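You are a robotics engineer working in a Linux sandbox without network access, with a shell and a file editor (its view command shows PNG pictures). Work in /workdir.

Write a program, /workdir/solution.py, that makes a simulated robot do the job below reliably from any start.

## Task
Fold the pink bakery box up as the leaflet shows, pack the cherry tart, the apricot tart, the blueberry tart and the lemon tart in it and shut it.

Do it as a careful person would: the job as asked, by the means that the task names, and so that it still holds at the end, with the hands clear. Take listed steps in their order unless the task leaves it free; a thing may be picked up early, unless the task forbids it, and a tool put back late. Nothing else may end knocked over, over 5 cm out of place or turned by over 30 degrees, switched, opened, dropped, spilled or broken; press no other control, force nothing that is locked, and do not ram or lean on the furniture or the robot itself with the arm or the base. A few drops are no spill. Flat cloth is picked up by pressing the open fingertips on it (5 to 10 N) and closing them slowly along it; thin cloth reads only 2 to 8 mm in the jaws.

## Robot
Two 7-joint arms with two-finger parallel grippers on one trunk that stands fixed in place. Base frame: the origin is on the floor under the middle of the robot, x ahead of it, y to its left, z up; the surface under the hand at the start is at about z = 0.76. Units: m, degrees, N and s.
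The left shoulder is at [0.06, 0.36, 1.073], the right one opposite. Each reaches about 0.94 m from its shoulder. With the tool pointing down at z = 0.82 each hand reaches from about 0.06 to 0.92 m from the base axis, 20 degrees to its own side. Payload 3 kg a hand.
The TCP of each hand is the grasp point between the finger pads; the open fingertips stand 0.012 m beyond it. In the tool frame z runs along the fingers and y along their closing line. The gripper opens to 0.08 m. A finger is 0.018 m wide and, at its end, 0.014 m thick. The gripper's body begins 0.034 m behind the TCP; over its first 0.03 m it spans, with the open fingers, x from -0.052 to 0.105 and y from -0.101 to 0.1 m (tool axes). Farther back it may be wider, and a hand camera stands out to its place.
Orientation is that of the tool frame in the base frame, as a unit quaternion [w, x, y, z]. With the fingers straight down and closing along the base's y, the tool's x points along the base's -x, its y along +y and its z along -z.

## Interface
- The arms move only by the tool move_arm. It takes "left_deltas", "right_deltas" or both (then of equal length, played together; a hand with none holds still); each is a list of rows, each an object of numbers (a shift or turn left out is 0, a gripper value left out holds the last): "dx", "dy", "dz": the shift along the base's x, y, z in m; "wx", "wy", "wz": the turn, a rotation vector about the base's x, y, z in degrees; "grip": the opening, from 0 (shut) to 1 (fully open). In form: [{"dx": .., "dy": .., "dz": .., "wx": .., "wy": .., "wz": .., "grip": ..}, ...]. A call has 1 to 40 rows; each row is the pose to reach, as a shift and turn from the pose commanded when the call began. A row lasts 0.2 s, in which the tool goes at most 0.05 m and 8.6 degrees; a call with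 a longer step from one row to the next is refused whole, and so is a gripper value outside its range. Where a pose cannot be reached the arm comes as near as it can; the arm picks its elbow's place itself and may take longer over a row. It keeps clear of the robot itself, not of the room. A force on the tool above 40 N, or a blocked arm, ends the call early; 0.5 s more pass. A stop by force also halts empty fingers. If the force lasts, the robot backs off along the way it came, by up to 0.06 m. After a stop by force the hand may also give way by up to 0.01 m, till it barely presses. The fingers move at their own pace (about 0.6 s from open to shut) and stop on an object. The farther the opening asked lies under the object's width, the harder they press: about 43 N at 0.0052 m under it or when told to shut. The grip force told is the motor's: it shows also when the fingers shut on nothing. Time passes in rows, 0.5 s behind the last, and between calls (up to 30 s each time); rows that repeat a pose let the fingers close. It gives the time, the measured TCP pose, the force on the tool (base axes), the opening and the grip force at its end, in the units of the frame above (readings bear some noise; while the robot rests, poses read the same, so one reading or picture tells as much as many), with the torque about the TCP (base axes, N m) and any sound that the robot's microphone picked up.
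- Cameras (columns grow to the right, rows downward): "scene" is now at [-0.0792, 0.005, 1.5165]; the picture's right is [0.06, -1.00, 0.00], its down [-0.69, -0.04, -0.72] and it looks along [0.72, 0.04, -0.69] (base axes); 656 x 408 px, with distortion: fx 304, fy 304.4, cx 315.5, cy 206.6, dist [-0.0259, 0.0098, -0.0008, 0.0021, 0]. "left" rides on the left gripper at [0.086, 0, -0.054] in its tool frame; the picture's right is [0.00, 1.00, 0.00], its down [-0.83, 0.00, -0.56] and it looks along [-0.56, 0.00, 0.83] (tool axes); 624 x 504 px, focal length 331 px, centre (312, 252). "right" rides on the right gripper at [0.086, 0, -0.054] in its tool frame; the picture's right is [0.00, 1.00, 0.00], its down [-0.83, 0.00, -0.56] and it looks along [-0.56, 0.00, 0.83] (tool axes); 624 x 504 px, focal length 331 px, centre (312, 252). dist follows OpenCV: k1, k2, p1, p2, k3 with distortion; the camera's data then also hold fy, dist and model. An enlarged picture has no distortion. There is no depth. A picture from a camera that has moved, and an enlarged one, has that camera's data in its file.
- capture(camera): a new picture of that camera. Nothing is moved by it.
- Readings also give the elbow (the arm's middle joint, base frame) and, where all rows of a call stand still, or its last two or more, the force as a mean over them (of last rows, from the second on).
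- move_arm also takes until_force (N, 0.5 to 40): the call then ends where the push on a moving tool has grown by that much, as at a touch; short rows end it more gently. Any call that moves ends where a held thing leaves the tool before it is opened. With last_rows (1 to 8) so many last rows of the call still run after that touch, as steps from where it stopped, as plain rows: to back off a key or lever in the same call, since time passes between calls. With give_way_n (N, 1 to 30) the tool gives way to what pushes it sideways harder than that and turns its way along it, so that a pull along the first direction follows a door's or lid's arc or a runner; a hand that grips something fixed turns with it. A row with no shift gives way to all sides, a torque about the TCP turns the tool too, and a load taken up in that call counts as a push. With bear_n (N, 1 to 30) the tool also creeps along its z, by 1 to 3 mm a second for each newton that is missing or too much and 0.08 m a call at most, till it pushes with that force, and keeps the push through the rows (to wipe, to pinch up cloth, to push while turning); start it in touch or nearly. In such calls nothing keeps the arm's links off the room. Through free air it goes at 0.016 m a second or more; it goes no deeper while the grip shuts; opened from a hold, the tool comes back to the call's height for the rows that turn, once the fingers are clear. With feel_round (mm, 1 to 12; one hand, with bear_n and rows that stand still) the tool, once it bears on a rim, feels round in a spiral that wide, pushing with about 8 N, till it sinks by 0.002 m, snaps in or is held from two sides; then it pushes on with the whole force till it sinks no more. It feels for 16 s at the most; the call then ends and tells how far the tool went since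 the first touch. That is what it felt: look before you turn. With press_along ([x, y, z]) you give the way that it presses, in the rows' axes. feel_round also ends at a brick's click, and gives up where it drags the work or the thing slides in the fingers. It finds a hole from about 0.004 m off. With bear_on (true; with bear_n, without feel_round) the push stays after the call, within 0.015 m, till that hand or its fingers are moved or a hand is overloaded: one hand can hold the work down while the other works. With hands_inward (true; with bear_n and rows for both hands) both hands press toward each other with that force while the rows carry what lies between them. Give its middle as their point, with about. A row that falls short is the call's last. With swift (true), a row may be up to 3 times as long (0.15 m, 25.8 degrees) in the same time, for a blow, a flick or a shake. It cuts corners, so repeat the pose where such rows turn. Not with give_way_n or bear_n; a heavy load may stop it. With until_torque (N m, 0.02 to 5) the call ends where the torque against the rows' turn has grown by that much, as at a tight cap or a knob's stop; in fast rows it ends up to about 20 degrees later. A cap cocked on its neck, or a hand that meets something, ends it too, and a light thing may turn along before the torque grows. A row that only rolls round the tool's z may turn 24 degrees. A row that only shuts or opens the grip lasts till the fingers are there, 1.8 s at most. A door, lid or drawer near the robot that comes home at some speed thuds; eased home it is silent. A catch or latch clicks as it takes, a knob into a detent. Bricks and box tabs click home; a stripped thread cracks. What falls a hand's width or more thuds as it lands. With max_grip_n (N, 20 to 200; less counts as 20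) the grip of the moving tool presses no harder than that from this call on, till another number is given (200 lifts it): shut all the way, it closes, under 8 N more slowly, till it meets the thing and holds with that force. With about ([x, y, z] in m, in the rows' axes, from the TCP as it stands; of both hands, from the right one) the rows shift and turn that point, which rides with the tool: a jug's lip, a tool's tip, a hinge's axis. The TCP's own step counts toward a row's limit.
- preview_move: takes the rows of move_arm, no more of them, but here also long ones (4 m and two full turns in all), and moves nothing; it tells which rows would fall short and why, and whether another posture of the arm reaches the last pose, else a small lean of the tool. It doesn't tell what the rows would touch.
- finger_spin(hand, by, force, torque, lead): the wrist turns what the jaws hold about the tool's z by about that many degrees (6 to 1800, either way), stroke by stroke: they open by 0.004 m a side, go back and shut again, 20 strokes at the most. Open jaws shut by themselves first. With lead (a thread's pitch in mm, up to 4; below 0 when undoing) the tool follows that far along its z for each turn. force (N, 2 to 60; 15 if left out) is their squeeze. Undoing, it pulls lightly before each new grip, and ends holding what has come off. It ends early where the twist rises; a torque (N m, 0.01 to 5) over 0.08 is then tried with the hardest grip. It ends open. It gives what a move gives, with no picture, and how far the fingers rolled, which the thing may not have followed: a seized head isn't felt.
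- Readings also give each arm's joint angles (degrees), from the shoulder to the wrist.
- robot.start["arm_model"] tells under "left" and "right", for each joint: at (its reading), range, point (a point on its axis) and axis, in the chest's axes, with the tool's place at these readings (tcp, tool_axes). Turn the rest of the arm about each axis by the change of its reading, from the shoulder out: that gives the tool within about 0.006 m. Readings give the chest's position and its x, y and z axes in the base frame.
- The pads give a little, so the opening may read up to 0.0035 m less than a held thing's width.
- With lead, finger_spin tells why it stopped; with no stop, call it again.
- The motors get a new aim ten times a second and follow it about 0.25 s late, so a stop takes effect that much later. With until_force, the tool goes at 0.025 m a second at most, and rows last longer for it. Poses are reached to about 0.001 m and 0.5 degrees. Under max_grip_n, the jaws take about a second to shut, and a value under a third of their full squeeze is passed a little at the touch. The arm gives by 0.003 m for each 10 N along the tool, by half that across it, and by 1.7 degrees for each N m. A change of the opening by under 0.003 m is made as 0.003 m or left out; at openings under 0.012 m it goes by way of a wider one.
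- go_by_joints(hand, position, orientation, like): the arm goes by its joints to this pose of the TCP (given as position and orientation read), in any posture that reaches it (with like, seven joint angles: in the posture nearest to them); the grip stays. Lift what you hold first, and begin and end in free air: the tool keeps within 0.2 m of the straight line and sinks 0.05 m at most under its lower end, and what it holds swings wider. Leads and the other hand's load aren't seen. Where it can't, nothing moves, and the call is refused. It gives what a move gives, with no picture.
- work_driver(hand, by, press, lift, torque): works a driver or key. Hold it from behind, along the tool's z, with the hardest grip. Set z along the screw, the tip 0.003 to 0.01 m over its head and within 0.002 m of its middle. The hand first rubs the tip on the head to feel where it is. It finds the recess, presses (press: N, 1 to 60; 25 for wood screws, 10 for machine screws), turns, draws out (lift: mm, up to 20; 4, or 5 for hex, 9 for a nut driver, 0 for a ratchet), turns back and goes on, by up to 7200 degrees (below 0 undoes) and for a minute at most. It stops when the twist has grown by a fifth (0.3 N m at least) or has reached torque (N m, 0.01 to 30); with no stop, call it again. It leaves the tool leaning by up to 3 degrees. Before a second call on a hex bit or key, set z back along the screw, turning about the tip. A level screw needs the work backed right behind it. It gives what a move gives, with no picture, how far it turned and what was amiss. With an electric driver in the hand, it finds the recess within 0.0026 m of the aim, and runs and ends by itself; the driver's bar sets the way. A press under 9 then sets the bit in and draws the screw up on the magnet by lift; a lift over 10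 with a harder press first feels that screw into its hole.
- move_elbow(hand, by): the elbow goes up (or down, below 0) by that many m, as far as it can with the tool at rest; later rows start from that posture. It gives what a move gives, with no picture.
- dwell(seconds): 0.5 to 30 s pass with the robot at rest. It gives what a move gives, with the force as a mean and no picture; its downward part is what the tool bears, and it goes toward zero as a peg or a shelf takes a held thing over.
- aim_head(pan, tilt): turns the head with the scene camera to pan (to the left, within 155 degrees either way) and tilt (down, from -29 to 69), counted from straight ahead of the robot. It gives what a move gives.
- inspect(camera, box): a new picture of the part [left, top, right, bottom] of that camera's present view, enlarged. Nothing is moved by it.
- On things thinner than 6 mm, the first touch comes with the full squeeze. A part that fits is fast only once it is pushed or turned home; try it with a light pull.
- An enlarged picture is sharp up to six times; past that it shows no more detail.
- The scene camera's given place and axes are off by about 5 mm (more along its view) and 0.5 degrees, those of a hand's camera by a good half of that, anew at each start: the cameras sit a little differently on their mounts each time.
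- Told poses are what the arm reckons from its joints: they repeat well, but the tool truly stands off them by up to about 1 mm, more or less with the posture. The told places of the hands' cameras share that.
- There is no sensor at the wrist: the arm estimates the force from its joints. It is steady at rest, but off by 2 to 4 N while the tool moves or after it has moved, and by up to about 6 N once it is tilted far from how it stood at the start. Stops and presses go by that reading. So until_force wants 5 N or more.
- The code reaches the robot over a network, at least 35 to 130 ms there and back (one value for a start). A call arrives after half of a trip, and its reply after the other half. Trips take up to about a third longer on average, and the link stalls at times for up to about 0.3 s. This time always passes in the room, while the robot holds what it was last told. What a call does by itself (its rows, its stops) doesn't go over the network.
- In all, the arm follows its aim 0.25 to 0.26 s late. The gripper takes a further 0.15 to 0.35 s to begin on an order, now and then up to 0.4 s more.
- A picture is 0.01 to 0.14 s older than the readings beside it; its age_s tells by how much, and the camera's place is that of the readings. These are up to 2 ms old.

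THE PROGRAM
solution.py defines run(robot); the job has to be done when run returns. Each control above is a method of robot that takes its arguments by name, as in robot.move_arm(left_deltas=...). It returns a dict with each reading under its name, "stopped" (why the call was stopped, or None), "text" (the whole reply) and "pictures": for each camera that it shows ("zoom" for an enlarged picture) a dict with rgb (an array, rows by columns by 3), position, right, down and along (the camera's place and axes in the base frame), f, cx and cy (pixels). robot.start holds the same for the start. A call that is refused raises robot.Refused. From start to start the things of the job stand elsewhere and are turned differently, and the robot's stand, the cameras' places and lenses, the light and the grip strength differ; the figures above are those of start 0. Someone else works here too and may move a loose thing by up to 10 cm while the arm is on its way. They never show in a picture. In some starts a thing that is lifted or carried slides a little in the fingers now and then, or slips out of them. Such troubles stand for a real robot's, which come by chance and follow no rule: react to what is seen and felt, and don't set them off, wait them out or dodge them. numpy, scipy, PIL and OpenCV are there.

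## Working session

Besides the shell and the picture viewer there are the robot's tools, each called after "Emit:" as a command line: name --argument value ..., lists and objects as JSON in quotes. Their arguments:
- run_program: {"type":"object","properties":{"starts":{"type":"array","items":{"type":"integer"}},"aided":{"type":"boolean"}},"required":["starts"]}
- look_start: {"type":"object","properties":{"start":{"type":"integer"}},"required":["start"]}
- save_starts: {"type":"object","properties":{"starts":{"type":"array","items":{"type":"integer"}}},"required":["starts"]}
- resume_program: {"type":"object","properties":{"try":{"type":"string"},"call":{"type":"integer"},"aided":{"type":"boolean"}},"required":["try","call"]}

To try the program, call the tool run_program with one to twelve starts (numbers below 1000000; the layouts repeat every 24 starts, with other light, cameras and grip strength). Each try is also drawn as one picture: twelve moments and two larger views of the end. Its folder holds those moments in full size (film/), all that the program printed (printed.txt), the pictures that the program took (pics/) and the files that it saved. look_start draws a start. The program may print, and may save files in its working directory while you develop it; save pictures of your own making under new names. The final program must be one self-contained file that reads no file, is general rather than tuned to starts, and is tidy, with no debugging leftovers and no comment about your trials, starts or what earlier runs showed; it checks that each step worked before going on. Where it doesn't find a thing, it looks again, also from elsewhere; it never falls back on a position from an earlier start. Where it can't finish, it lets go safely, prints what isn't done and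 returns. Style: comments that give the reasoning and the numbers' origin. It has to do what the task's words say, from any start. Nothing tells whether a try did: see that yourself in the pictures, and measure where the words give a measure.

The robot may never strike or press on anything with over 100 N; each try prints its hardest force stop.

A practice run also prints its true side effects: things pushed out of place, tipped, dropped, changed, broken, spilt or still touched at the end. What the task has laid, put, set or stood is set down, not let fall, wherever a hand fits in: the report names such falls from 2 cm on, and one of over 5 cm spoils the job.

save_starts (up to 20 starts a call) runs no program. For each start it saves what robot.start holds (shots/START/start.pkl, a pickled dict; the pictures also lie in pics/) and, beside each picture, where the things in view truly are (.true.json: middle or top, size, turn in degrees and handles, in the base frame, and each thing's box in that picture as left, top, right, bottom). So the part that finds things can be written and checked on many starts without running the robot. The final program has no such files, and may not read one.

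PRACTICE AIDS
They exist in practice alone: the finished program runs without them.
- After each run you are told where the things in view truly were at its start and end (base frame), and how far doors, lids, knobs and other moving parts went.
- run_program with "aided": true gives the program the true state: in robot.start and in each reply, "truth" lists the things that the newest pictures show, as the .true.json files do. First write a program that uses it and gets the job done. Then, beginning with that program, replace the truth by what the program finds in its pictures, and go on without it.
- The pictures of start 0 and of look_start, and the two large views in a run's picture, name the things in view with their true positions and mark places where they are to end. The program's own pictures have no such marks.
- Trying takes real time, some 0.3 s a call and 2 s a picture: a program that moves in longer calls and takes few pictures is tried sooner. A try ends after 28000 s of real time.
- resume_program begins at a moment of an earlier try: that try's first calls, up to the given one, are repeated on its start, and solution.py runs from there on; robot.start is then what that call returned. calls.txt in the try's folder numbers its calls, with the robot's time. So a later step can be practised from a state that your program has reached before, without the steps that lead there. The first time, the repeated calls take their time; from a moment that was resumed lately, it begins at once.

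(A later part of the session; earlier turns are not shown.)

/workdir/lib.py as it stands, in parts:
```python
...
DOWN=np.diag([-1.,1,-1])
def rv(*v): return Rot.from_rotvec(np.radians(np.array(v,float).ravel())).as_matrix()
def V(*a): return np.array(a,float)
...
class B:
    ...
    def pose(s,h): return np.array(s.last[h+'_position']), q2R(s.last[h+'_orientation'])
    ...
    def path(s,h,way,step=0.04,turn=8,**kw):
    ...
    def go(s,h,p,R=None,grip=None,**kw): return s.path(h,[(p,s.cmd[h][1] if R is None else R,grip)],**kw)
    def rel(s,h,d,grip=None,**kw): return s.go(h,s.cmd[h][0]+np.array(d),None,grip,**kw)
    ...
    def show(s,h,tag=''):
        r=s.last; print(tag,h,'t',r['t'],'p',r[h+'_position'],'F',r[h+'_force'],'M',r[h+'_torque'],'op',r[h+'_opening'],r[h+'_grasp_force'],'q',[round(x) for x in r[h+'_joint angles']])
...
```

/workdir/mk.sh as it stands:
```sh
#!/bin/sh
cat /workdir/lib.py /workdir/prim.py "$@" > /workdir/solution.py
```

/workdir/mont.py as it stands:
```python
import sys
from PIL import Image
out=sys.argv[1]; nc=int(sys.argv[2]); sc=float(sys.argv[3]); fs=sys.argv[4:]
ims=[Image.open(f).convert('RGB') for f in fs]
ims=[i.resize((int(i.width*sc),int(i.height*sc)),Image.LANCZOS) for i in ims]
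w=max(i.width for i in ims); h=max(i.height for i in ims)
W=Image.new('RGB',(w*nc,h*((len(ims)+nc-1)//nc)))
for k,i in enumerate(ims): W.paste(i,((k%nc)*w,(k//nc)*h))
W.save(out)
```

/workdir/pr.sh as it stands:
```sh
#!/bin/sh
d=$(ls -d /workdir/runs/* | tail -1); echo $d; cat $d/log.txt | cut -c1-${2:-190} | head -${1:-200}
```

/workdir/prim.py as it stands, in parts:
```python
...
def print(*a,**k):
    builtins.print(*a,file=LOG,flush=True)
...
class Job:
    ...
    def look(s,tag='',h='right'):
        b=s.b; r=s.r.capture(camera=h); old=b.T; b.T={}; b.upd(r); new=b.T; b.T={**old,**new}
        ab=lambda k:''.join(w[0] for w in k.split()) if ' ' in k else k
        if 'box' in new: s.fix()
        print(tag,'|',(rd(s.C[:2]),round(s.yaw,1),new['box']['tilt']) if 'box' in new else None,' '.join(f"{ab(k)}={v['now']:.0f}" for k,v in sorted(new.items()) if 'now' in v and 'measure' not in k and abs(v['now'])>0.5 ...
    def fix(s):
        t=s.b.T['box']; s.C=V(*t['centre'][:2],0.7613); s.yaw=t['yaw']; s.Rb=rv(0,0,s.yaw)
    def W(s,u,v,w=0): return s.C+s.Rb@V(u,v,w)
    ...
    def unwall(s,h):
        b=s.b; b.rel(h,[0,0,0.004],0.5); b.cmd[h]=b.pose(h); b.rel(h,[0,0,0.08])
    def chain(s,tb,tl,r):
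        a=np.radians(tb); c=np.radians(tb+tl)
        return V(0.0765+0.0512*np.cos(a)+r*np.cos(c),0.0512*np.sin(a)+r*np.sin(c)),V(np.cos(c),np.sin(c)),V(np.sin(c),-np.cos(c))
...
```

```bash
cd /workdir
cat >> prim.py <<'E'
    def push(s,tb,tl,r,lean,u=0.0):
        R=s.Rb@rv(-lean,0,0)@rv(0,0,-90)@DOWN; m=np.radians(lean); zt=V(-np.sin(m),-np.cos(m)); up=V(-np.cos(m),np.sin(m))
        if tb+tl<90-lean:
            C,d,n=s.chain(tb,tl,0.1446); F=C+0.0015*n+zt*(0.1446-r)
        else:
            C,d,n=s.chain(tb,tl,r); F=C+0.0015*n
        T=F-up*0.009*np.clip((-up@n)*4,-1,1)-zt*0.012
        return s.W(u,*T),R
    def presswall(s,lean=40,N=18):
        b=s.b; h='right'; R=s.Rb@rv(0,0,180)@rv(-lean,0,0)@rv(0,0,-90)@DOWN; m=np.radians(lean); zt=V(np.sin(m),-np.cos(m)); up=V(np.cos(m),np.sin(m))
        p=s.W(-0.02,*(V(-0.073,0.0527)+up*0.008-zt*0.012))
        b.path(h,[(p+Z*0.04,R,0.6),(p+Z*0.012,R),(p+Z*0.008,R)]); b.cmd[h]=b.pose(h)
        b.go(h,p-Z*0.008,R,until_force=6,step=0.002); print('touch',b.pose(h)[0]-p); b.rel(h,[0,0,-0.002],bear_n=N,bear_on=True,press_along=[0,0,-1])
    def backstop(s,lean=35):
        b=s.b; h='right'; R=s.Rb@rv(0,0,180)@rv(-lean,0,0)@rv(0,0,-90)@DOWN; m=np.radians(lean); zt=V(np.sin(m),-np.cos(m)); up=V(np.cos(m),np.sin(m))
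        p=s.W(-0.02,*(V(-0.079,0.040)-up*0.008-zt*0.012)); o=-s.Rb[:,1]
        b.rel(h,Z*0.012,step=0.004); b.cmd[h]=b.pose(h); b.rel(h,o*0.025); b.path(h,[(p+o*0.01,R),(p,R)],step=0.01)
E
cat > ex/e33.py <<'E'
def run(robot):
    j=Job(robot); b=j.b; j.look(); W=j.W; h='left'
    b.rel(h,[0,0.05,0.0]); b.rel(h,[0,0.03,0.08])
    p,R=j.push(47,5,0.125,50); o=j.Rb[:,1]
    R0=b.cmd[h][1]; b.path(h,[(p+o*0.08+Z*0.08,R0@rv(0,0,k),0.6) for k in(-60,-120,-180)]); b.show(h)
    j.unwall('right'); j.look(); j.presswall(); j.look()
    b.path(h,[(p+o*0.04,R),(p,R)],step=0.02); j.look('under',h)
    b.path(h,[j.push(t,5+(t-47)/8,0.125,50) for t in range(50,91,4)]); j.look('up',h)
    b.path(h,[j.push(90,t,np.interp(t,[10,25],[0.125,0.105]),50) for t in range(12,26,3)]); j.look('25',h)
    P=lambda t:j.push(90,t,np.interp(t,[25,90],[0.105,0.112]),np.interp(t,[25,80],[50,25]))
    for a,c in((28,45),(48,61)):
        b.path(h,[P(t) for t in range(a,c,3)]); j.look(c,h)
    j.backstop(); j.look('backstop')
    for a,c in((62,69),(70,75),(76,81),(82,87),(88,91),(92,95)):
        b.path(h,[P(t) for t in range(a,c,2)]); j.look(c,h)
    b.path(h,[b.cmd[h]]*25); j.look('held',h)
    b.path(h,[P(t) for t in range(90,70,-3)]); j.look('off',h); b.rel(h,[0,0.03,0.12]); j.look('away',h)
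    b.rel('right',[0,-0.05,0.02]); j.look('away')
E
./mk.sh ex/e33.py
```

```text
(no output)
```

Emit:
resume_program --try "044_start0" --call 300 --aided true

```text
start 0: the program crashed; ended at 517 s after 5 calls; force stops 0; side effects: bakery box left side is still touched; picture: runs/045_start0/film.png
truly, at the start (base frame, m): pink bakery box middle [0.686, -0.222, 0.761], turned 2.0 degrees; cherry tart middle [0.727, 0.36, 0.774], turned -85.0 degrees; pink bakery box inside top [0.686, -0.22, 0.763], turned 2.0 degrees; apricot tart middle [0.734, 0.272, 0.774], turned -62.0 degrees; blueberry tart middle [0.655, 0.354, 0.774], turned -39.0 degrees; lemon tart middle [0.662, 0.267, 0.774], turned -16.0 degrees; measure button middle [0.657, 0.497, 0.789], slid to -0.0 (shut 0.0, open 0.003); tin tart tray middle [0.695, 0.313, 0.766], turned -85.0 degrees; laser measure middle [0.675, 0.5, 0.773], turned 8.0 degrees; pink bakery box left back ear middle [0.566, -0.124, 0.761], turned to 0.0 degrees (shut 90.0, open 0.0); pink bakery box left side middle [0.569, -0.226, 0.761], turned to -0.0 degrees (shut 90.0, open 0.0); pink bakery box left lid wing middle [0.573, -0.023, 0.761], turned to 0.0 degrees (shut 90.0, open 0.0); pink bakery box back wall middle [0.683, -0.12, 0.761], turned to -0.0 degrees (shut 90.0, open 0.0); pink bakery box lid middle [0.679, -0.023, 0.761], turned to 0.0 degrees (shut 90.0, open 0.0); pink bakery box left front ear middle [0.573, -0.329, 0.761], turned to -0.0 degrees (shut 90.0, open 0.0); pink bakery box lid flap middle [0.676, 0.07, 0.761], turned to 0.0 degrees (shut 90.0, open 0.0)
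truly, at the end (base frame, m): pink bakery box middle [0.655, -0.251, 0.762], turned 0.0 degrees; pink bakery box inside top [0.655, -0.249, 0.763], turned 0.0 degrees; pink bakery box left side middle [0.564, -0.251, 0.787], turned to 90.4 degrees (shut 90.0, open 0.0); pink bakery box inner wall middle [0.655, -0.321, 0.788], turned to 89.9 degrees (shut 90.0, open 0.0); pink bakery box wall top middle [0.655, -0.325, 0.813], turned to 89.3 degrees (shut 90.0, open 0.0); pink bakery box front wall middle [0.655, -0.328, 0.788], turned to 89.4 degrees (shut 90.0, open 0.0); pink bakery box lid flap middle [0.654, -0.056, 0.911], turned to 101.7 degrees (shut 90.0, open 0.0); pink bakery box left back ear middle [0.592, -0.177, 0.787], turned to 88.5 degrees (shut 90.0, open 0.0); pink bakery box right front ear middle [0.717, -0.324, 0.788], turned to 89.6 degrees (shut 90.0, open 0.0); pink bakery box back wall middle [0.655, -0.155, 0.779], turned to 41.7 degrees (shut 90.0, open 0.0); pink bakery box lid middle [0.654, -0.087, 0.848], turned to 4.7 degrees (shut 90.0, open 0.0); pink bakery box right side middle [0.746, -0.251, 0.788], turned to 90.0 degrees (shut 90.0, open 0.0); pink bakery box right back ear middle [0.718, -0.177, 0.788], turned to 87.8 degrees (shut 90.0, open 0.0); pink bakery box right lid wing middle [0.739, -0.099, 0.864], turned to 96.6 degrees (shut 90.0, open 0.0); pink bakery box left lid wing middle [0.569, -0.099, 0.863], turned to 93.8 degrees (shut 90.0, open 0.0); tin tart tray middle [0.695, 0.313, 0.766], turned -85.0 degrees
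truly, parts that move: measure button slides from 0 (shut) to 3 (open) mm: -0 at the start, -0 to -0 on the way, -0 at the end; pink bakery box left back ear turns from 90 (shut) to 0 (open) degrees: 0 at the start, 0 to 90 on the way, 88.5 at the end; pink bakery box left side turns from 90 (shut) to 0 (open) degrees: -0 at the start, -0 to 90.6 on the way, 90.4 at the end; pink bakery box left lid wing turns from 90 (shut) to 0 (open) degrees: 0 at the start, 0 to 159.5 on the way, 93.8 at the end; pink bakery box back wall turns from 90 (shut) to 0 (open) degrees: -0 at the start, -0.1 to 90.5 on the way, 41.7 at the end; pink bakery box lid turns from 90 (shut) to 0 (open) degrees: 0 at the start, -1.2 to 17.2 on the way, 4.7 at the end; pink bakery box left front ear turns from 90 (shut) to 0 (open) degrees: -0 at the start, -0 to 89.6 on the way, 89.6 at the end; pink bakery box lid flap turns from 90 (shut) to 0 (open) degrees: 0 at the start, 0 to 172 on the way, 101.7 at the end
Traceback (most recent call last):
  File "solution.py", line 348, in run
    R0=b.cmd[h][1]; b.path(h,[(p+o*0.08+Z*0.08,R0@rv(0,0,k),0.6) for k in(-60,-120,-180)]); b.show(h)
                    ~~~~~~^^^^^^^^^^^^^^^^^^^^^^^^^^^^^^^^^^^^^^^^^^^^^^^^^^^^^^^^^^^^^^^^
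  File "solution.py", line 41, in path
    s.last=s.r.move_arm(**{h+'_deltas':out},**kw); s.upd(s.last)
           ~~~~~~~~~~~~^^^^^^^^^^^^^^^^^^^^^^^^^^
Refused: row 1 steps farther than a row can; nothing moved
```

```bash
cd /workdir && ./pr.sh 200 220 | sed 's/ fw=89 iw=90//; s/ wt=89//; s/ rfe=90//; s/ lfe=90//'
```

```text
/workdir/runs/045_start0
 | ([0.655, -0.251], 0.0, 0) bw=47 lbe=88 llw=94 ls=90 lid=5 lf=102 rlw=97 F [1.0, 0.2, 23.8] [0.7, -0.1, 0.4] t 511.5
   >> ['left hand out of reach, approached as far as the arm can: row 9 (row 9: joint 7 at its end (1 is at the should']
```

```bash
cd /workdir && sed -i 's/for k in(-60,-120,-180)/for k in(60,120,180)/' ex/e33.py && ./mk.sh ex/e33.py
```

```text
(no output)
```

Emit:
resume_program --try "044_start0" --call 300 --aided true

```text
start 0: the program ran to its end; ended at 560 s after 46 calls; force stops 0; side effects: none; picture: runs/046_start0/film.png
truly, at the start (base frame, m): pink bakery box middle [0.686, -0.222, 0.761], turned 2.0 degrees; cherry tart middle [0.727, 0.36, 0.774], turned -85.0 degrees; pink bakery box inside top [0.686, -0.22, 0.763], turned 2.0 degrees; apricot tart middle [0.734, 0.272, 0.774], turned -62.0 degrees; blueberry tart middle [0.655, 0.354, 0.774], turned -39.0 degrees; lemon tart middle [0.662, 0.267, 0.774], turned -16.0 degrees; measure button middle [0.657, 0.497, 0.789], slid to -0.0 (shut 0.0, open 0.003); tin tart tray middle [0.695, 0.313, 0.766], turned -85.0 degrees; laser measure middle [0.675, 0.5, 0.773], turned 8.0 degrees; pink bakery box left back ear middle [0.566, -0.124, 0.761], turned to 0.0 degrees (shut 90.0, open 0.0); pink bakery box left side middle [0.569, -0.226, 0.761], turned to -0.0 degrees (shut 90.0, open 0.0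); pink bakery box left lid wing middle [0.573, -0.023, 0.761], turned to 0.0 degrees (shut 90.0, open 0.0); pink bakery box back wall middle [0.683, -0.12, 0.761], turned to -0.0 degrees (shut 90.0, open 0.0); pink bakery box lid middle [0.679, -0.023, 0.761], turned to 0.0 degrees (shut 90.0, open 0.0); pink bakery box left front ear middle [0.573, -0.329, 0.761], turned to -0.0 degrees (shut 90.0, open 0.0); pink bakery box lid flap middle [0.676, 0.07, 0.761], turned to 0.0 degrees (shut 90.0, open 0.0)
truly, at the end (base frame, m): pink bakery box middle [0.651, -0.25, 0.761], turned 0.0 degrees; pink bakery box inside top [0.651, -0.249, 0.763], turned 0.0 degrees; pink bakery box wall top middle [0.651, -0.324, 0.813], turned to 89.6 degrees (shut 90.0, open 0.0); pink bakery box front wall middle [0.651, -0.327, 0.787], turned to 89.4 degrees (shut 90.0, open 0.0); pink bakery box inner wall middle [0.651, -0.32, 0.787], turned to 89.5 degrees (shut 90.0, open 0.0); pink bakery box left front ear middle [0.589, -0.324, 0.787], turned to 89.6 degrees (shut 90.0, open 0.0); pink bakery box lid flap middle [0.651, -0.155, 0.938], turned to 101.6 degrees (shut 90.0, open 0.0); pink bakery box right front ear middle [0.714, -0.324, 0.787], turned to 89.6 degrees (shut 90.0, open 0.0); pink bakery box lid middle [0.651, -0.137, 0.871], turned to 40.8 degrees (shut 90.0, open 0.0); pink bakery box left lid wing middle [0.565, -0.157, 0.874], turned to 93.7 degrees (shut 90.0, open 0.0); pink bakery box right lid wing middle [0.736, -0.156, 0.874], turned to 96.5 degrees (shut 90.0, open 0.0); pink bakery box left side middle [0.56, -0.251, 0.787], turned to 90.4 degrees (shut 90.0, open 0.0); pink bakery box right side middle [0.743, -0.25, 0.787], turned to 90.0 degrees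 (shut 90.0, open 0.0); pink bakery box left back ear middle [0.588, -0.177, 0.787], turned to 88.5 degrees (shut 90.0, open 0.0); pink bakery box right back ear middle [0.714, -0.176, 0.787], turned to 87.9 degrees (shut 90.0, open 0.0); pink bakery box back wall middle [0.651, -0.156, 0.78], turned to 47.3 degrees (shut 90.0, open 0.0)
truly, parts that move: measure button slides from 0 (shut) to 3 (open) mm: -0 at the start, -0 to -0 on the way, -0 at the end; pink bakery box left back ear turns from 90 (shut) to 0 (open) degrees: 0 at the start, 0 to 90 on the way, 88.5 at the end; pink bakery box left side turns from 90 (shut) to 0 (open) degrees: -0 at the start, -0 to 90.4 on the way, 90.4 at the end; pink bakery box left lid wing turns from 90 (shut) to 0 (open) degrees: 0 at the start, 0 to 93.8 on the way, 93.7 at the end; pink bakery box back wall turns from 90 (shut) to 0 (open) degrees: -0 at the start, -0 to 90.5 on the way, 47.3 at the end; pink bakery box lid turns from 90 (shut) to 0 (open) degrees: 0 at the start, 0 to 74.6 on the way, 40.8 at the end; pink bakery box left front ear turns from 90 (shut) to 0 (open) degrees: -0 at the start, -0 to 89.6 on the way, 89.6 at the end; pink bakery box lid flap turns from 90 (shut) to 0 (open) degrees: 0 at the start, 0 to 101.7 on the way, 101.6 at the end
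```

```bash
cd /workdir && ./pr.sh 200 220 | sed 's/ fw=89 iw=90//; s/ wt=89//; s/ rfe=90//; s/ lfe=90//'
```

```text
/workdir/runs/046_start0
 | ([0.655, -0.251], 0.0, 0) lbe=88 llw=94 ls=90 lid=5 lf=102 rlw=97 F [1.0, 0.2, 23.8] [0.7, -0.1, 0.4] t 511.5
 left t 520.3 p [0.6548, 0.0334, 0.977] F [-0.6, -1.1, 0.0] M [-0.01, -0.25, -0.37] op 0.0481 0.1 q [-10, 28, 35, 108, 50, 41, -108]
 | ([0.655, -0.251], 0.0, 0) bw=41 lbe=88 llw=94 ls=90 lid=4 lf=102 F [0.3, 2.1, 0.3] [-1.0, -1.7, -0.6] t 522.7
touch [-0.0001  0.0002  0.0003]
 | ([0.655, -0.251], 0.0, 0) lbe=88 ls=90 lid=4 lf=102 rbe=88 rs=90 F [-3.4, 1.9, 17.4] [-0.2, -0.9, 0.6] t 527.4
under | ([0.655, -0.251], 0.0, 0) lbe=88 llw=94 ls=90 lid=5 lf=102 rlw=96 rs=90 wt=90 F [-2.5, 2.1, 16.7] [-1.7, -0.1, -0.1] t 529.8
up | ([0.655, -0.251], 0.0, 1) bw=90 fw=90 iw=90 llw=94 ls=90 lid=10 lf=102 rlw=96 rs=90 wt=90 F [-4.1, 2.6, 20.1] [-1.0, 0.0, 0.3] t 532.7
25 | ([0.655, -0.251], 0.0, 2) bw=90 fw=90 iw=90 lbe=90 llw=94 ls=90 lid=21 lf=102 rlw=96 wt=90 F [-3.5, 0.5, 19.4] [-1.8, 0.6, 0.7] t 534.5
45 | ([0.656, -0.252], 0.0, 4) bw=90 fw=90 iw=90 lbe=90 llw=94 ls=90 lid=41 lf=102 rlw=96 wt=90 F [-3.3, -1.3, 18.9] [-1.3, 0.4, 0.4] t 536.5
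61 | ([0.656, -0.251], 0.0, 1) bw=90 fw=90 iw=90 llw=94 ls=90 lid=60 lf=102 rlw=96 rs=90 wt=90 F [-0.5, 0.7, 17.8] [-1.0, 1.0, 0.8] t 538.4
backstop | ([0.656, -0.251], 0.0, 1) bw=90 fw=90 iw=90 llw=94 ls=90 lid=60 lf=102 rlw=96 rs=90 wt=90 F [1.1, -1.0, 2.3] [-0.4, 1.6, 0.7] t 542.0
69 | ([0.655, -0.251], 0.0, 0) bw=90 fw=90 iw=90 llw=94 ls=90 lid=68 lf=102 rlw=96 rs=90 wt=90 F [0.9, -0.8, 2.5] [-1.0, -0.3, 1.5] t 543.5
   >> ['left hand out of reach, approached as far as the arm can: row 3 (row 3: the arm is stretched; short by 0.006 m']
75 | ([0.653, -0.251], 0.0, 0) bw=90 llw=94 ls=90 lid=71 lf=102 rlw=96 rs=90 wt=90 F [1.0, -0.2, 2.6] [-0.1, -1.4, 1.5] t 544.9
   >> ['left hand out of reach, approached as far as the arm can: row 1 (row 1: the arm is stretched; short by 0.009 m']
81 | ([0.653, -0.251], 0.0, 0) bw=90 llw=94 ls=90 lid=71 lf=102 rlw=96 rs=90 wt=90 F [0.9, -0.1, 2.5] [0.0, -0.9, 1.7] t 546.0
   >> ['left hand out of reach, approached as far as the arm can: row 1 (row 1: the arm is stretched; short by 0.02 m ']
87 | ([0.652, -0.251], 0.0, 0) bw=90 llw=94 ls=90 lid=72 lf=102 rlw=96 rs=90 wt=90 F [0.9, -0.4, 2.4] [-0.1, -0.8, 1.7] t 547.0
   >> ['left hand out of reach, approached as far as the arm can: row 1 (row 1: the arm is stretched; short by 0.029 m']
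91 | ([0.652, -0.251], 0.0, 0) bw=90 llw=94 ls=90 lid=72 lf=102 rlw=96 rs=90 wt=90 F [0.8, -0.3, 2.6] [-0.5, -1.1, 2.4] t 548.0
   >> ['left hand out of reach, approached as far as the arm can: row 1 (row 1: the arm is stretched; short by 0.036 m']
95 | ([0.652, -0.251], 0.0, 0) bw=90 llw=94 ls=90 lid=73 lf=102 rlw=96 rs=90 wt=90 F [1.1, -0.2, 2.7] [-0.6, -0.4, 1.2] t 549.8
held | ([0.652, -0.251], 0.0, 0) bw=90 llw=94 ls=90 lid=73 lf=102 rlw=96 rs=90 wt=90 F [0.9, -0.3, 2.6] [-0.1, -0.4, 1.4] t 555.6
   >> ['left hand out of reach, approached as far as the arm can: row 1 (row 1: the arm is stretched; short by 0.03 m ']
off | ([0.651, -0.25], 0.0, 0) bw=90 llw=94 ls=90 lid=75 lf=102 rlw=96 rs=90 wt=90 F [1.9, -0.2, 3.0] [0.1, -0.8, 2.4] t 556.5
away | ([0.651, -0.25], 0.0, 0) llw=94 ls=90 lid=41 lf=102 rs=90 wt=90 F [2.0, 1.0, 1.5] [-0.5, -1.0, -0.3] t 558.2
away | ([0.651, -0.25], 0.0, 0) llw=94 ls=90 lid=41 lf=102 rlw=96 wt=90 F [-0.1, 3.2, 1.9] [-0.7, -0.9, 0.5] t 559.5
```

```bash
cd /workdir && sed -i 's/def push(s,tb,tl,r,lean,u=0.0)/def push(s,tb,tl,r,lean,u=-0.045)/; s/p=s.W(-0.02,\*(V(-0.073/p=s.W(0.0,*(V(-0.073/; s/p=s.W(-0.02,\*(V(-0.079/p=s.W(0.0,*(V(-0.079/' prim.py && sed -i 's/\[25,80\],\[50,25\]/[25,80],[50,31]/; s/\[0.105,0.112\]/[0.102,0.106]/; s/\[0.125,0.105\]/[0.125,0.102]/' ex/e33.py && ./mk.sh ex/e33.py
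```

```text
(no output)
```

Emit:
resume_program --try "044_start0" --call 300 --aided true

```text
start 0: the program ran to its end; ended at 563 s after 46 calls; force stops 0; side effects: none; picture: runs/047_start0/film.png
truly, at the start (base frame, m): pink bakery box middle [0.686, -0.222, 0.761], turned 2.0 degrees; cherry tart middle [0.727, 0.36, 0.774], turned -85.0 degrees; pink bakery box inside top [0.686, -0.22, 0.763], turned 2.0 degrees; apricot tart middle [0.734, 0.272, 0.774], turned -62.0 degrees; blueberry tart middle [0.655, 0.354, 0.774], turned -39.0 degrees; lemon tart middle [0.662, 0.267, 0.774], turned -16.0 degrees; measure button middle [0.657, 0.497, 0.789], slid to -0.0 (shut 0.0, open 0.003); tin tart tray middle [0.695, 0.313, 0.766], turned -85.0 degrees; laser measure middle [0.675, 0.5, 0.773], turned 8.0 degrees; pink bakery box left back ear middle [0.566, -0.124, 0.761], turned to 0.0 degrees (shut 90.0, open 0.0); pink bakery box left side middle [0.569, -0.226, 0.761], turned to -0.0 degrees (shut 90.0, open 0.0); pink bakery box left lid wing middle [0.573, -0.023, 0.761], turned to 0.0 degrees (shut 90.0, open 0.0); pink bakery box back wall middle [0.683, -0.12, 0.761], turned to -0.0 degrees (shut 90.0, open 0.0); pink bakery box lid middle [0.679, -0.023, 0.761], turned to 0.0 degrees (shut 90.0, open 0.0); pink bakery box left front ear middle [0.573, -0.329, 0.761], turned to -0.0 degrees (shut 90.0, open 0.0); pink bakery box lid flap middle [0.676, 0.07, 0.761], turned to 0.0 degrees (shut 90.0, open 0.0)
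truly, at the end (base frame, m): pink bakery box middle [0.653, -0.255, 0.762], turned 1.0 degrees; pink bakery box inside top [0.653, -0.253, 0.763], turned 1.0 degrees; pink bakery box wall top middle [0.654, -0.328, 0.813], turned to 89.7 degrees (shut 90.0, open 0.0); pink bakery box front wall middle [0.654, -0.331, 0.787], turned to 89.4 degrees (shut 90.0, open 0.0); pink bakery box lid flap middle [0.652, -0.204, 0.929], turned to 101.4 degrees (shut 90.0, open 0.0); pink bakery box inner wall middle [0.654, -0.324, 0.787], turned to 89.5 degrees (shut 90.0, open 0.0); pink bakery box left lid wing middle [0.566, -0.186, 0.868], turned to 93.7 degrees (shut 90.0, open 0.0); pink bakery box lid middle [0.652, -0.165, 0.87], turned to 55.1 degrees (shut 90.0, open 0.0); pink bakery box right side middle [0.744, -0.254, 0.787], turned to 90.0 degrees (shut 90.0, open 0.0); pink bakery box left side middle [0.562, -0.256, 0.787], turned to 90.4 degrees (shut 90.0, open 0.0); pink bakery box right lid wing middle [0.737, -0.184, 0.868], turned to 96.5 degrees (shut 90.0, open 0.0); pink bakery box left back ear middle [0.589, -0.181, 0.787], turned to 88.5 degrees (shut 90.0, open 0.0); pink bakery box back wall middle [0.652, -0.162, 0.781], turned to 50.8 degrees (shut 90.0, open 0.0); pink bakery box right back ear middle [0.715, -0.18, 0.787], turned to 87.9 degrees (shut 90.0, open 0.0); cup of rice middle [0.94, -0.53, 0.786], turned 0.0 degrees; nut bowl middle [0.91, -0.68, 0.781], turned 0.0 degrees
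truly, parts that move: measure button slides from 0 (shut) to 3 (open) mm: -0 at the start, -0 to -0 on the way, -0 at the end; pink bakery box left back ear turns from 90 (shut) to 0 (open) degrees: 0 at the start, 0 to 90 on the way, 88.5 at the end; pink bakery box left side turns from 90 (shut) to 0 (open) degrees: -0 at the start, -0 to 90.4 on the way, 90.4 at the end; pink bakery box left lid wing turns from 90 (shut) to 0 (open) degrees: 0 at the start, 0 to 93.8 on the way, 93.7 at the end; pink bakery box back wall turns from 90 (shut) to 0 (open) degrees: -0 at the start, -0 to 90.5 on the way, 50.8 at the end; pink bakery box lid turns from 90 (shut) to 0 (open) degrees: 0 at the start, 0 to 92.6 on the way, 55.1 at the end; pink bakery box left front ear turns from 90 (shut) to 0 (open) degrees: -0 at the start, -0 to -0 on the way, -0 at the end; pink bakery box lid flap turns from 90 (shut) to 0 (open) degrees: 0 at the start, 0 to 101.7 on the way, 101.4 at the end
```

```bash
cd /workdir && ./pr.sh 200 220 | sed 's/ fw=89 iw=90//; s/ wt=89//; s/ rfe=90//; s/ lfe=90//' | tail -18
```

```text
touch [ 0.0003 -0.0003  0.0003]
 | ([0.655, -0.251], 0.0, 0) bw=41 lbe=88 ls=90 lf=102 rbe=88 rs=90 F [-4.3, 2.3, 18.2] [-1.4, -1.1, 0.7] t 527.4
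under | ([0.657, -0.256], 0.0, 0) fw=90 iw=90 lbe=88 llw=94 ls=90 lid=45 lf=102 rlw=97 rs=90 F [0.9, -1.6, 16.0] [1.2, 4.9, 5.9] t 529.6
up | ([0.657, -0.255], 0.0, 0) fw=90 iw=90 lbe=89 llw=94 ls=90 lid=35 lf=102 rlw=96 rs=90 F [-0.8, -1.2, 17.3] [-0.4, -0.3, -0.3] t 532.6
25 | ([0.657, -0.255], 0.0, 0) bw=78 fw=90 iw=90 lbe=89 llw=94 ls=90 lid=41 lf=102 rs=90 wt=90 F [-0.6, -1.4, 17.1] [0.0, -0.6, 0.0] t 535.1
45 | ([0.657, -0.255], 0.0, 0) fw=90 iw=90 lbe=90 llw=94 ls=90 lid=44 lf=102 rlw=96 rs=90 wt=90 F [-0.6, -1.5, 17.0] [-1.8, -0.3, 2.1] t 537.9
61 | ([0.657, -0.255], 0.0, 0) fw=90 iw=90 lbe=90 llw=94 ls=90 lid=59 lf=102 rlw=96 rs=90 wt=90 F [-0.7, -1.8, 17.4] [0.0, -0.3, 2.3] t 539.6
backstop | ([0.657, -0.255], 0.0, 0) fw=90 iw=90 lbe=90 llw=94 ls=90 lid=60 lf=102 rlw=96 rs=90 wt=90 F [-1.1, -3.3, 1.9] [-1.0, 1.3, 1.6] t 543.3
69 | ([0.657, -0.255], 0.0, 0) fw=90 iw=90 lbe=90 llw=94 ls=90 lid=67 lf=102 rlw=96 rs=90 wt=90 F [-1.2, -2.1, 2.0] [-1.1, 0.0, 1.0] t 544.9
75 | ([0.656, -0.255], 0.0, 0) bw=90 lbe=90 llw=94 ls=90 lid=73 lf=102 rlw=96 wt=90 F [-1.0, -1.6, 2.1] [0.3, -0.2, 1.3] t 546.2
81 | ([0.656, -0.255], 0.0, 0) bw=90 lbe=90 llw=94 ls=90 lid=80 lf=102 rlw=96 wt=90 F [-1.0, -1.7, 2.2] [-0.5, -0.5, 1.4] t 547.8
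87 | ([0.655, -0.255], 0.0, 0) bw=90 lbe=90 llw=94 ls=90 lid=85 lf=102 rlw=96 wt=90 F [-1.0, -1.5, 2.1] [-0.3, -0.5, 1.6] t 549.1
91 | ([0.654, -0.255], 0.0, 0) bw=90 lbe=90 llw=94 ls=90 lid=90 lf=102 rlw=96 wt=90 F [-1.0, -1.3, 2.3] [-0.9, -0.9, 1.3] t 550.3
95 | ([0.654, -0.255], 0.0, 0) bw=90 lbe=90 llw=94 ls=90 lid=93 lf=102 rlw=96 wt=90 F [-1.1, -1.4, 2.2] [-2.1, -1.0, 5.0] t 551.5
held | ([0.654, -0.255], 0.0, 0) bw=90 lbe=90 llw=94 ls=90 lid=93 lf=102 rlw=96 wt=90 F [-1.1, -1.5, 2.1] [-2.3, -0.8, 5.1] t 557.3
off | ([0.653, -0.255], 1.0, 0) lbe=89 llw=94 ls=90 lid=77 lf=101 rlw=96 rs=90 wt=90 F [-0.9, -1.5, 2.3] [-1.1, -0.9, 0.6] t 559.5
away | ([0.653, -0.255], 1.0, 0) lbe=88 llw=94 ls=90 lid=55 lf=101 rbe=88 rs=90 wt=90 F [-0.7, -0.4, 2.0] [-1.0, -0.9, 1.0] t 561.9
away | ([0.653, -0.255], 1.0, 0) lbe=88 llw=94 ls=90 lid=55 lf=101 rlw=96 rs=90 wt=90 F [0.1, 2.4, 1.3] [-1.5, -1.3, 0.6] t 563.1
```

```bash
cd /workdir
grep -n "55[0-9]\." runs/047_start0/calls.txt | head -20; cat > ex/e34.py <<'E'
def run(robot):
    j=Job(robot); b=j.b; j.look(); W=j.W; h='left'
    b.path(h,[b.cmd[h]]*15,bear_n=12,press_along=[0,0,-1]); j.look('12',h)
    b.path(h,[b.cmd[h]]*15,bear_n=22,press_along=[0,0,-1]); j.look('22',h)
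    b.rel(h,[0,-0.003,0],bear_n=22,press_along=[0,0,-1]); j.look('fwd',h)
    b.rel(h,[0,0,0.02],step=0.003); j.look('off',h); b.rel(h,[0,0.03,0.12]); j.look('away',h)
E
./mk.sh ex/e34.py
```

```text
335:335 550.3 s move_arm
336:336 550.4 s capture
337:337 551.5 s move_arm
338:338 551.6 s capture
339:339 557.3 s move_arm
340:340 557.4 s capture
341:341 559.5 s move_arm
342:342 559.6 s capture
```

Emit:
resume_program --try "047_start0" --call 337 --aided true

```text
start 0: the program ran to its end; ended at 564 s after 11 calls; force stops 0; side effects: none; picture: runs/048_start0/film.png
truly, at the start (base frame, m): pink bakery box middle [0.686, -0.222, 0.761], turned 2.0 degrees; cherry tart middle [0.727, 0.36, 0.774], turned -85.0 degrees; pink bakery box inside top [0.686, -0.22, 0.763], turned 2.0 degrees; apricot tart middle [0.734, 0.272, 0.774], turned -62.0 degrees; blueberry tart middle [0.655, 0.354, 0.774], turned -39.0 degrees; lemon tart middle [0.662, 0.267, 0.774], turned -16.0 degrees; measure button middle [0.657, 0.497, 0.789], slid to -0.0 (shut 0.0, open 0.003); tin tart tray middle [0.695, 0.313, 0.766], turned -85.0 degrees; laser measure middle [0.675, 0.5, 0.773], turned 8.0 degrees; pink bakery box left back ear middle [0.566, -0.124, 0.761], turned to 0.0 degrees (shut 90.0, open 0.0); pink bakery box left side middle [0.569, -0.226, 0.761], turned to -0.0 degrees (shut 90.0, open 0.0); pink bakery box left lid wing middle [0.573, -0.023, 0.761], turned to 0.0 degrees (shut 90.0, open 0.0); pink bakery box back wall middle [0.683, -0.12, 0.761], turned to -0.0 degrees (shut 90.0, open 0.0); pink bakery box lid middle [0.679, -0.023, 0.761], turned to 0.0 degrees (shut 90.0, open 0.0); pink bakery box left front ear middle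 [0.573, -0.329, 0.761], turned to -0.0 degrees (shut 90.0, open 0.0); pink bakery box lid flap middle [0.676, 0.07, 0.761], turned to 0.0 degrees (shut 90.0, open 0.0)
truly, at the end (base frame, m): pink bakery box middle [0.654, -0.254, 0.762], turned 1.0 degrees; pink bakery box inside top [0.654, -0.253, 0.763], turned 1.0 degrees; pink bakery box wall top middle [0.655, -0.328, 0.813], turned to 89.6 degrees (shut 90.0, open 0.0); pink bakery box front wall middle [0.655, -0.331, 0.787], turned to 89.4 degrees (shut 90.0, open 0.0); pink bakery box inner wall middle [0.655, -0.324, 0.787], turned to 89.6 degrees (shut 90.0, open 0.0); pink bakery box lid flap middle [0.653, -0.205, 0.928], turned to 101.4 degrees (shut 90.0, open 0.0); pink bakery box left lid wing middle [0.567, -0.187, 0.867], turned to 93.7 degrees (shut 90.0, open 0.0); pink bakery box lid middle [0.652, -0.166, 0.87], turned to 55.5 degrees (shut 90.0, open 0.0); pink bakery box right side middle [0.746, -0.253, 0.787], turned to 90.0 degrees (shut 90.0, open 0.0); pink bakery box left side middle [0.563, -0.256, 0.787], turned to 90.4 degrees (shut 90.0, open 0.0); pink bakery box right lid wing middle [0.738, -0.184, 0.867], turned to 96.5 degrees (shut 90.0, open 0.0); pink bakery box left back ear middle [0.59, -0.182, 0.787], turned to 88.5 degrees (shut 90.0, open 0.0); pink bakery box back wall middle [0.652, -0.162, 0.781], turned to 50.9 degrees (shut 90.0, open 0.0); cup of rice middle [0.94, -0.53, 0.786], turned 0.0 degrees; nut bowl middle [0.91, -0.68, 0.781], turned 0.0 degrees; yellow t-shirt middle [0.702, -0.779, 0.798], its own corners (two of the hem, then the upper outer ends) [[0.64, -0.778, 0.767], [0.695, -0.772, 0.766], [0.734, -0.873, 0.766], [0.659, -0.707, 0.766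]], the middle of its top edge [0.79, -0.798, 0.767], 20% lying open
truly, parts that move: measure button slides from 0 (shut) to 3 (open) mm: -0 at the start, -0 to -0 on the way, -0 at the end; pink bakery box left back ear turns from 90 (shut) to 0 (open) degrees: 0 at the start, 0 to 93.8 on the way, 88.5 at the end; pink bakery box left side turns from 90 (shut) to 0 (open) degrees: -0 at the start, -0 to 90.4 on the way, 90.4 at the end; pink bakery box left lid wing turns from 90 (shut) to 0 (open) degrees: 0 at the start, 0 to 93.8 on the way, 93.7 at the end; pink bakery box back wall turns from 90 (shut) to 0 (open) degrees: -0 at the start, -0 to 90.7 on the way, 50.9 at the end; pink bakery box lid turns from 90 (shut) to 0 (open) degrees: 0 at the start, 0 to 92.7 on the way, 55.5 at the end; pink bakery box left front ear turns from 90 (shut) to 0 (open) degrees: -0 at the start, -0 to -0 on the way, -0 at the end; pink bakery box lid flap turns from 90 (shut) to 0 (open) degrees: 0 at the start, 0 to 103.4 on the way, 101.4 at the end
```

```bash
cd /workdir && ./pr.sh 200 220 | sed 's/ fw=89 iw=90//; s/ wt=89//; s/ rfe=90//; s/ lfe=90//' | tail -18; ls runs/044_start0/pics | grep png | tail -22 | tr '\n' ' '; ls pics
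```

```text
/workdir/runs/048_start0
 | ([0.654, -0.255], 0.0, 0) bw=90 lbe=90 llw=94 ls=90 lid=93 lf=102 wt=90 F [-1.1, -1.4, 2.2] [-2.1, -1.0, 5.0] t 551.5
12 | ([0.654, -0.255], 0.0, 0) bw=90 lbe=90 llw=94 ls=90 lid=93 lf=102 rlw=96 wt=90 F [-1.2, -1.8, 2.2] [-1.3, -1.5, 11.0] t 555.3
22 | ([0.654, -0.255], 0.0, 0) bw=91 fw=90 iw=90 lbe=91 llw=94 ls=90 lid=93 lf=103 rlw=96 wt=90 F [-1.1, -2.4, 2.3] [-6.4, 3.0, 22.9] t 559.1
fwd | ([0.655, -0.256], 0.0, 0) bw=91 fw=90 iw=90 lbe=94 llw=94 ls=90 lid=93 lf=103 rlw=96 wt=90 F [-0.4, -4.2, 2.1] [-6.3, 7.8, 21.7] t 560.1
off | ([0.654, -0.254], 1.0, 0) bw=90 lbe=90 llw=94 ls=90 lid=91 lf=102 rlw=96 wt=90 F [-0.8, -2.0, 2.1] [-2.2, -1.0, 1.4] t 562.2
away | ([0.654, -0.254], 1.0, 0) llw=94 ls=90 lid=56 lf=101 rbe=88 rlw=96 rs=90 wt=90 F [-0.8, 0.1, 2.1] [-0.6, 0.3, 0.4] t 563.9
276_right.png 278_right.png 280_right.png 284_right.png 296_left.png 304_left.png 306_left.png 309_left.png 312_right.png 317_right.png 321_left.png 323_left.png 326_left.png 330_left.png 332_left.png 336_left.png 338_left.png 340_left.png 342_left.png 344_left.png 346_left.png 348_left.png a.png
b.png
m0.png
m1.png
```

```bash
cd /workdir && ls runs/001*/pics runs/002*/pics | head -40; python3 -c "
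from PIL import Image
import glob
for f in glob.glob('pics/*.png'): print(f,Image.open(f).size)"; cat vis.py; cat shots/0/pics/000_scene.true.json | head -c 1500
```

```text
pics/m0.png (1968, 1632)
pics/a.png (1248, 1008)
pics/m1.png (1968, 1632)
pics/b.png (1872, 1008)
import json,numpy as np,cv2
from PIL import Image
def load(f):
    c=json.load(open(f[:-4]+'.json')); c['rgb']=np.array(Image.open(f).convert('RGB'))
    for k in('position','right','down','along'): c[k]=np.array(c[k])
    return c
def project(c,P):
    d=np.asarray(P)-c['position']; z=d@c['along']; x=d@c['right']/z; y=d@c['down']/z
    if c.get('dist') is not None:
        k1,k2,p1,p2,k3=c['dist']; r2=x*x+y*y; g=1+k1*r2+k2*r2**2+k3*r2**3
        x,y=x*g+2*p1*x*y+p2*(r2+2*x*x),y*g+p1*(r2+2*y*y)+2*p2*x*y
    return np.stack([c['cx']+c['f']*x,c['cy']+c.get('fy',c['f'])*y],-1)
def ortho(c,ctr,yaw,xr,yr,res,z=0.763):
    a=np.radians(yaw); u=np.arange(xr[0],xr[1],res); v=np.arange(yr[0],yr[1],res)
    U,V=np.meshgrid(u,v,indexing='ij')
    P=np.stack([ctr[0]+np.cos(a)*U-np.sin(a)*V,ctr[1]+np.sin(a)*U+np.cos(a)*V,0*U+z],-1)
    px=project(c,P).astype(np.float32)
    return cv2.remap(c['rgb'],px[...,0],px[...,1],cv2.INTER_CUBIC)
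{"time_s": 0.0, "things": [{"name": "pink bakery box", "centre": [0.686, -0.222, 0.761], "size": [0.183, 0.153, 0.003], "yaw": 2.0, "tilt": 0, "foot_top_z": [0.76, 0.763], "box": [370, 196, 421, 235]}, {"name": "cherry tart", "centre": [0.727, 0.36, 0.774], "size": [0.05, 0.049, 0.02], "yaw": -85.0, "tilt": 0, "foot_top_z": [0.764, 0.784], "box": [226, 191, 240, 203]}, {"name": "pink bakery box inside", "top": [0.686, -0.22, 0.763], "size": [0.156, 0.116], "yaw": 2.0}, {"name": "apricot tart", "centre": [0.734, 0.272, 0.774], "size": [0.05, 0.049, 0.02], "yaw": -62.0, "tilt": 0, "foot_top_z": [0.764, 0.784], "box": [250, 191, 264, 202]}, {"name": "blueberry tart", "centre": [0.655, 0.354, 0.774], "size": [0.05, 0.049, 0.02], "yaw": -39.0, "tilt": 0, "foot_top_z": [0.764, 0.784], "box": [222, 204, 237, 217]}, {"name": "lemon tart", "centre": [0.662, 0.267, 0.774], "size": [0.05, 0.049, 0.02], "yaw": -16.0, "tilt": 0, "foot_top_z": [0.764, 0.784], "box": [247, 204, 262, 217]}, {"name": "measure button", "centre": [0.657, 0.497, 0.789], "handles": [[0.657, 0.497, 0.79]], "moves": "slides", "axis": [0.0, 0.0, -1.0], "now": -0.0, "shut_open": [0.0, 0.003]}, {"name": "tin tart tray", "centre": [0.695, 0.313, 0.766], "size": [0.19, 0.145, 0.012], "yaw": -85.0, "tilt": 0, "foot_top_z": [0.76, 0.772], "box": [214, 191, 272, 221]}, {"name": "laser measure", "centre": [0.675, 0.5, 0.773], "size": [0.09, 0.044, 0.027], "yaw": 8.0, "tilt": 0, "foot_top_z": [0.76, 0.787], "box": [183, 195,ls: cannot access 'runs/001*/pics': No such file or directory
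ls: cannot access 'runs/002*/pics': No such file or directory
```

```bash
cd /workdir && ls runs; cat > ex/e35.py <<'E'
def run(robot):
    j=Job(robot); b=j.b; j.fix(); W=j.W
    b.go('right',V(0.62,-0.03,0.95),rv(0,-34,0)@DOWN); robot.capture(camera='right')
    b.go('right',V(0.66,-0.12,0.98),rv(0,-50,0)@rv(0,0,180)@DOWN if 0 else rv(0,-85,0)@DOWN); robot.capture(camera='right')
    robot.inspect(camera='scene',box=[275,80,385,170])
    b.go('right',V(0.55,-0.3,1.0),DOWN)
    T=b.T['cherry tart']; c=V(*T['centre']); R=rv(0,0,-40)@DOWN
    b.go('left',c+Z*0.06,R,0.85); robot.capture(camera='left'); b.cmd['left']=b.pose('left')
    b.go('left',V(c[0],c[1],0.764+0.008+0.012),R,step=0.01); robot.capture(camera='left')
    for w in(0.053,0.052,0.051,0.050,0.049,0.048,0.047):
        b.path('left',[(*b.cmd['left'],0.058/0.08)]*2); b.path('left',[(*b.cmd['left'],w/0.08)]*2); b.show('left',w)
        if b.last['left_grasp_force']>3: break
    b.rel('left',[0,0,0.05],step=0.01); b.show('left'); robot.capture(camera='left'); print(b.last['text'])
    b.rel('left',[0,0,-0.05],step=0.01); b.path('left',[(*b.cmd['left'],0.85)]*2); b.rel('left',[0,0,0.06]); robot.capture(camera='left')
E
./mk.sh ex/e35.py
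```

```text
003_start0
004_start0
005_start0
006_start0
007_start0
008_start0
009_start0
010_start0
011_start0
012_start0
013_start0
014_start0
015_start0
016_start0
017_start0
018_start0
019_start0
020_start0
021_start0
022_start0
023_start0
024_start0
025_start0
026_start16
026_start26
026_start3
026_start6
027_start16
028_start18
029_start0
030_start0
031_start0
032_start0
033_start0
034_start0
035_start0
036_start0
037_start0
038_start0
039_start0
040_start0
041_start0
042_start0
043_start0
044_start0
045_start0
046_start0
047_start0
048_start0
```

Emit:
run_program --starts '[0]' --aided true

```text
start 0: the program ran to its end; ended at 39 s after 31 calls; force stops 0; side effects: none; picture: runs/049_start0/film.png
truly, at the start (base frame, m): pink bakery box middle [0.686, -0.222, 0.761], turned 2.0 degrees; cherry tart middle [0.727, 0.36, 0.774], turned -85.0 degrees; pink bakery box inside top [0.686, -0.22, 0.763], turned 2.0 degrees; apricot tart middle [0.734, 0.272, 0.774], turned -62.0 degrees; blueberry tart middle [0.655, 0.354, 0.774], turned -39.0 degrees; lemon tart middle [0.662, 0.267, 0.774], turned -16.0 degrees; measure button middle [0.657, 0.497, 0.789], slid to -0.0 (shut 0.0, open 0.003); tin tart tray middle [0.695, 0.313, 0.766], turned -85.0 degrees; laser measure middle [0.675, 0.5, 0.773], turned 8.0 degrees; pink bakery box left back ear middle [0.566, -0.124, 0.761], turned to 0.0 degrees (shut 90.0, open 0.0); pink bakery box left side middle [0.569, -0.226, 0.761], turned to -0.0 degrees (shut 90.0, open 0.0); pink bakery box left lid wing middle [0.573, -0.023, 0.761], turned to 0.0 degrees (shut 90.0, open 0.0); pink bakery box back wall middle [0.683, -0.12, 0.761], turned to -0.0 degrees (shut 90.0, open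 0.0); pink bakery box lid middle [0.679, -0.023, 0.761], turned to 0.0 degrees (shut 90.0, open 0.0); pink bakery box left front ear middle [0.573, -0.329, 0.761], turned to -0.0 degrees (shut 90.0, open 0.0); pink bakery box lid flap middle [0.676, 0.07, 0.761], turned to 0.0 degrees (shut 90.0, open 0.0)
truly, at the end (base frame, m): pink bakery box middle [0.686, -0.222, 0.761], turned 2.0 degrees; cherry tart middle [0.727, 0.359, 0.774], turned -86.0 degrees; pink bakery box inside top [0.686, -0.22, 0.763], turned 2.0 degrees; apricot tart middle [0.735, 0.273, 0.774], turned -62.0 degrees; blueberry tart middle [0.656, 0.355, 0.774], turned -39.0 degrees; lemon tart middle [0.663, 0.267, 0.774], turned -16.0 degrees; tin tart tray middle [0.696, 0.314, 0.766], turned -85.0 degrees; laser measure middle [0.675, 0.5, 0.773], turned 8.0 degrees; pink bakery box left front ear middle [0.573, -0.329, 0.761], turned to -0.0 degrees (shut 90.0, open 0.0); pink bakery box left side middle [0.569, -0.226, 0.761], turned to -0.0 degrees (shut 90.0, open 0.0); glass water bottle middle [0.985, 0.415, 0.912], turned 20.0 degrees; pink bakery box front wall middle [0.69, -0.324, 0.761], turned to -0.0 degrees (shut 90.0, open 0.0); pink bakery box wall top middle [0.691, -0.353, 0.761], turned to -0.0 degrees (shut 90.0, open 0.0); pink bakery box inner wall middle [0.692, -0.381, 0.761], turned to -0.0 degrees (shut 90.0, open 0.0); pink bakery box left back ear middle [0.566, -0.124, 0.761], turned to 0.0 degrees (shut 90.0, open 0.0); pink bakery box lid flap middle [0.676, 0.07, 0.761], turned to 0.0 degrees (shut 90.0, open 0.0)
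truly, parts that move: measure button slides from 0 (shut) to 3 (open) mm: -0 at the start, -0 to -0 on the way, -0 at the end; pink bakery box left back ear turns from 90 (shut) to 0 (open) degrees: 0 at the start, 0 to 0 on the way, 0 at the end; pink bakery box left side turns from 90 (shut) to 0 (open) degrees: -0 at the start, -0 to -0 on the way, -0 at the end; pink bakery box left lid wing turns from 90 (shut) to 0 (open) degrees: 0 at the start, 0 to 0 on the way, 0 at the end; pink bakery box back wall turns from 90 (shut) to 0 (open) degrees: -0 at the start, -0 to -0 on the way, -0 at the end; pink bakery box lid turns from 90 (shut) to 0 (open) degrees: 0 at the start, 0 to 0 on the way, 0 at the end; pink bakery box left front ear turns from 90 (shut) to 0 (open) degrees: -0 at the start, -0 to -0 on the way, -0 at the end; pink bakery box lid flap turns from 90 (shut) to 0 (open) degrees: 0 at the start, 0 to 0 on the way, 0 at the end
```

```bash
cd /workdir && ./pr.sh 200 220 | grep -v '^right_\|^chest\|^head' | tail -22; d=$(ls -d runs/* | tail -1); ls $d/pics | grep png; python3 mont.py pics/a.png 3 1.0 $(ls $d/pics/*.png | grep -v 000_)
```

```text
/workdir/runs/049_start0
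   >> ['right hand out of reach, approached as far as the arm can: row 7 (row 7: joint 5, 7 at its end (1 is at the sh']
0.053 left t 15.1 p [0.7268, 0.3606, 0.7841] F [-0.6, -0.8, 2.1] M [0.11, -0.27, -0.25] op 0.0531 0.0 q [-4, 44, 4, 98, -4, 38, -38]
0.052 left t 17.6 p [0.7268, 0.3606, 0.7841] F [-0.5, -0.9, 2.2] M [0.11, -0.24, -0.24] op 0.052 0.1 q [-4, 44, 4, 98, -4, 38, -38]
0.051 left t 20.4 p [0.7268, 0.3606, 0.7841] F [-0.7, -0.7, 2.1] M [0.09, -0.29, -0.25] op 0.0511 0.3 q [-4, 44, 4, 98, -4, 38, -38]
0.05 left t 22.9 p [0.7268, 0.3606, 0.7841] F [-0.6, -0.9, 2.1] M [0.13, -0.29, -0.27] op 0.05 0.0 q [-4, 44, 4, 98, -4, 38, -38]
0.049 left t 26.0 p [0.7268, 0.3606, 0.7842] F [-0.6, -0.8, 1.9] M [0.12, -0.33, -0.26] op 0.0491 0.6 q [-4, 44, 4, 98, -4, 38, -38]
0.048 left t 29.1 p [0.7268, 0.3606, 0.7842] F [-0.5, -0.7, 2.0] M [0.1, -0.31, -0.25] op 0.0464 1.9 q [-4, 44, 4, 98, -4, 38, -38]
   (slip stop row 2 )
0.047 left t 32.8 p [0.7268, 0.3606, 0.7841] F [-0.5, -0.8, 2.0] M [0.1, -0.31, -0.26] op 0.047 1.2 q [-4, 44, 4, 98, -4, 38, -38]
 left t 34.4 p [0.7265, 0.3603, 0.8334] F [-1.1, -1.1, -0.5] M [0.12, -0.41, -0.29] op 0.047 1.4 q [-4, 38, 4, 100, -4, 42, -38]
t: 34.4
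left_position: [0.7265, 0.3603, 0.8334]
left_orientation: [0.001, 0.341, 0.94, -0.001]
left_force: [-1.1, -1.1, -0.5]
left_torque: [0.12, -0.41, -0.29]
left_opening: 0.047
left_grasp_force: 1.4
left_joint angles: [-3.8, 38.2, 4.1, 99.9, -3.5, 41.9, -37.8]
left_elbow: [0.3202, 0.3712, 1.2711]
left joints allow a turn about the tool's z of: [200.0, -190.0]
000_left.png
000_right.png
000_scene.png
002_right.png
005_right.png
006_zoom.png
010_left.png
012_left.png
033_left.png
038_left.png
```

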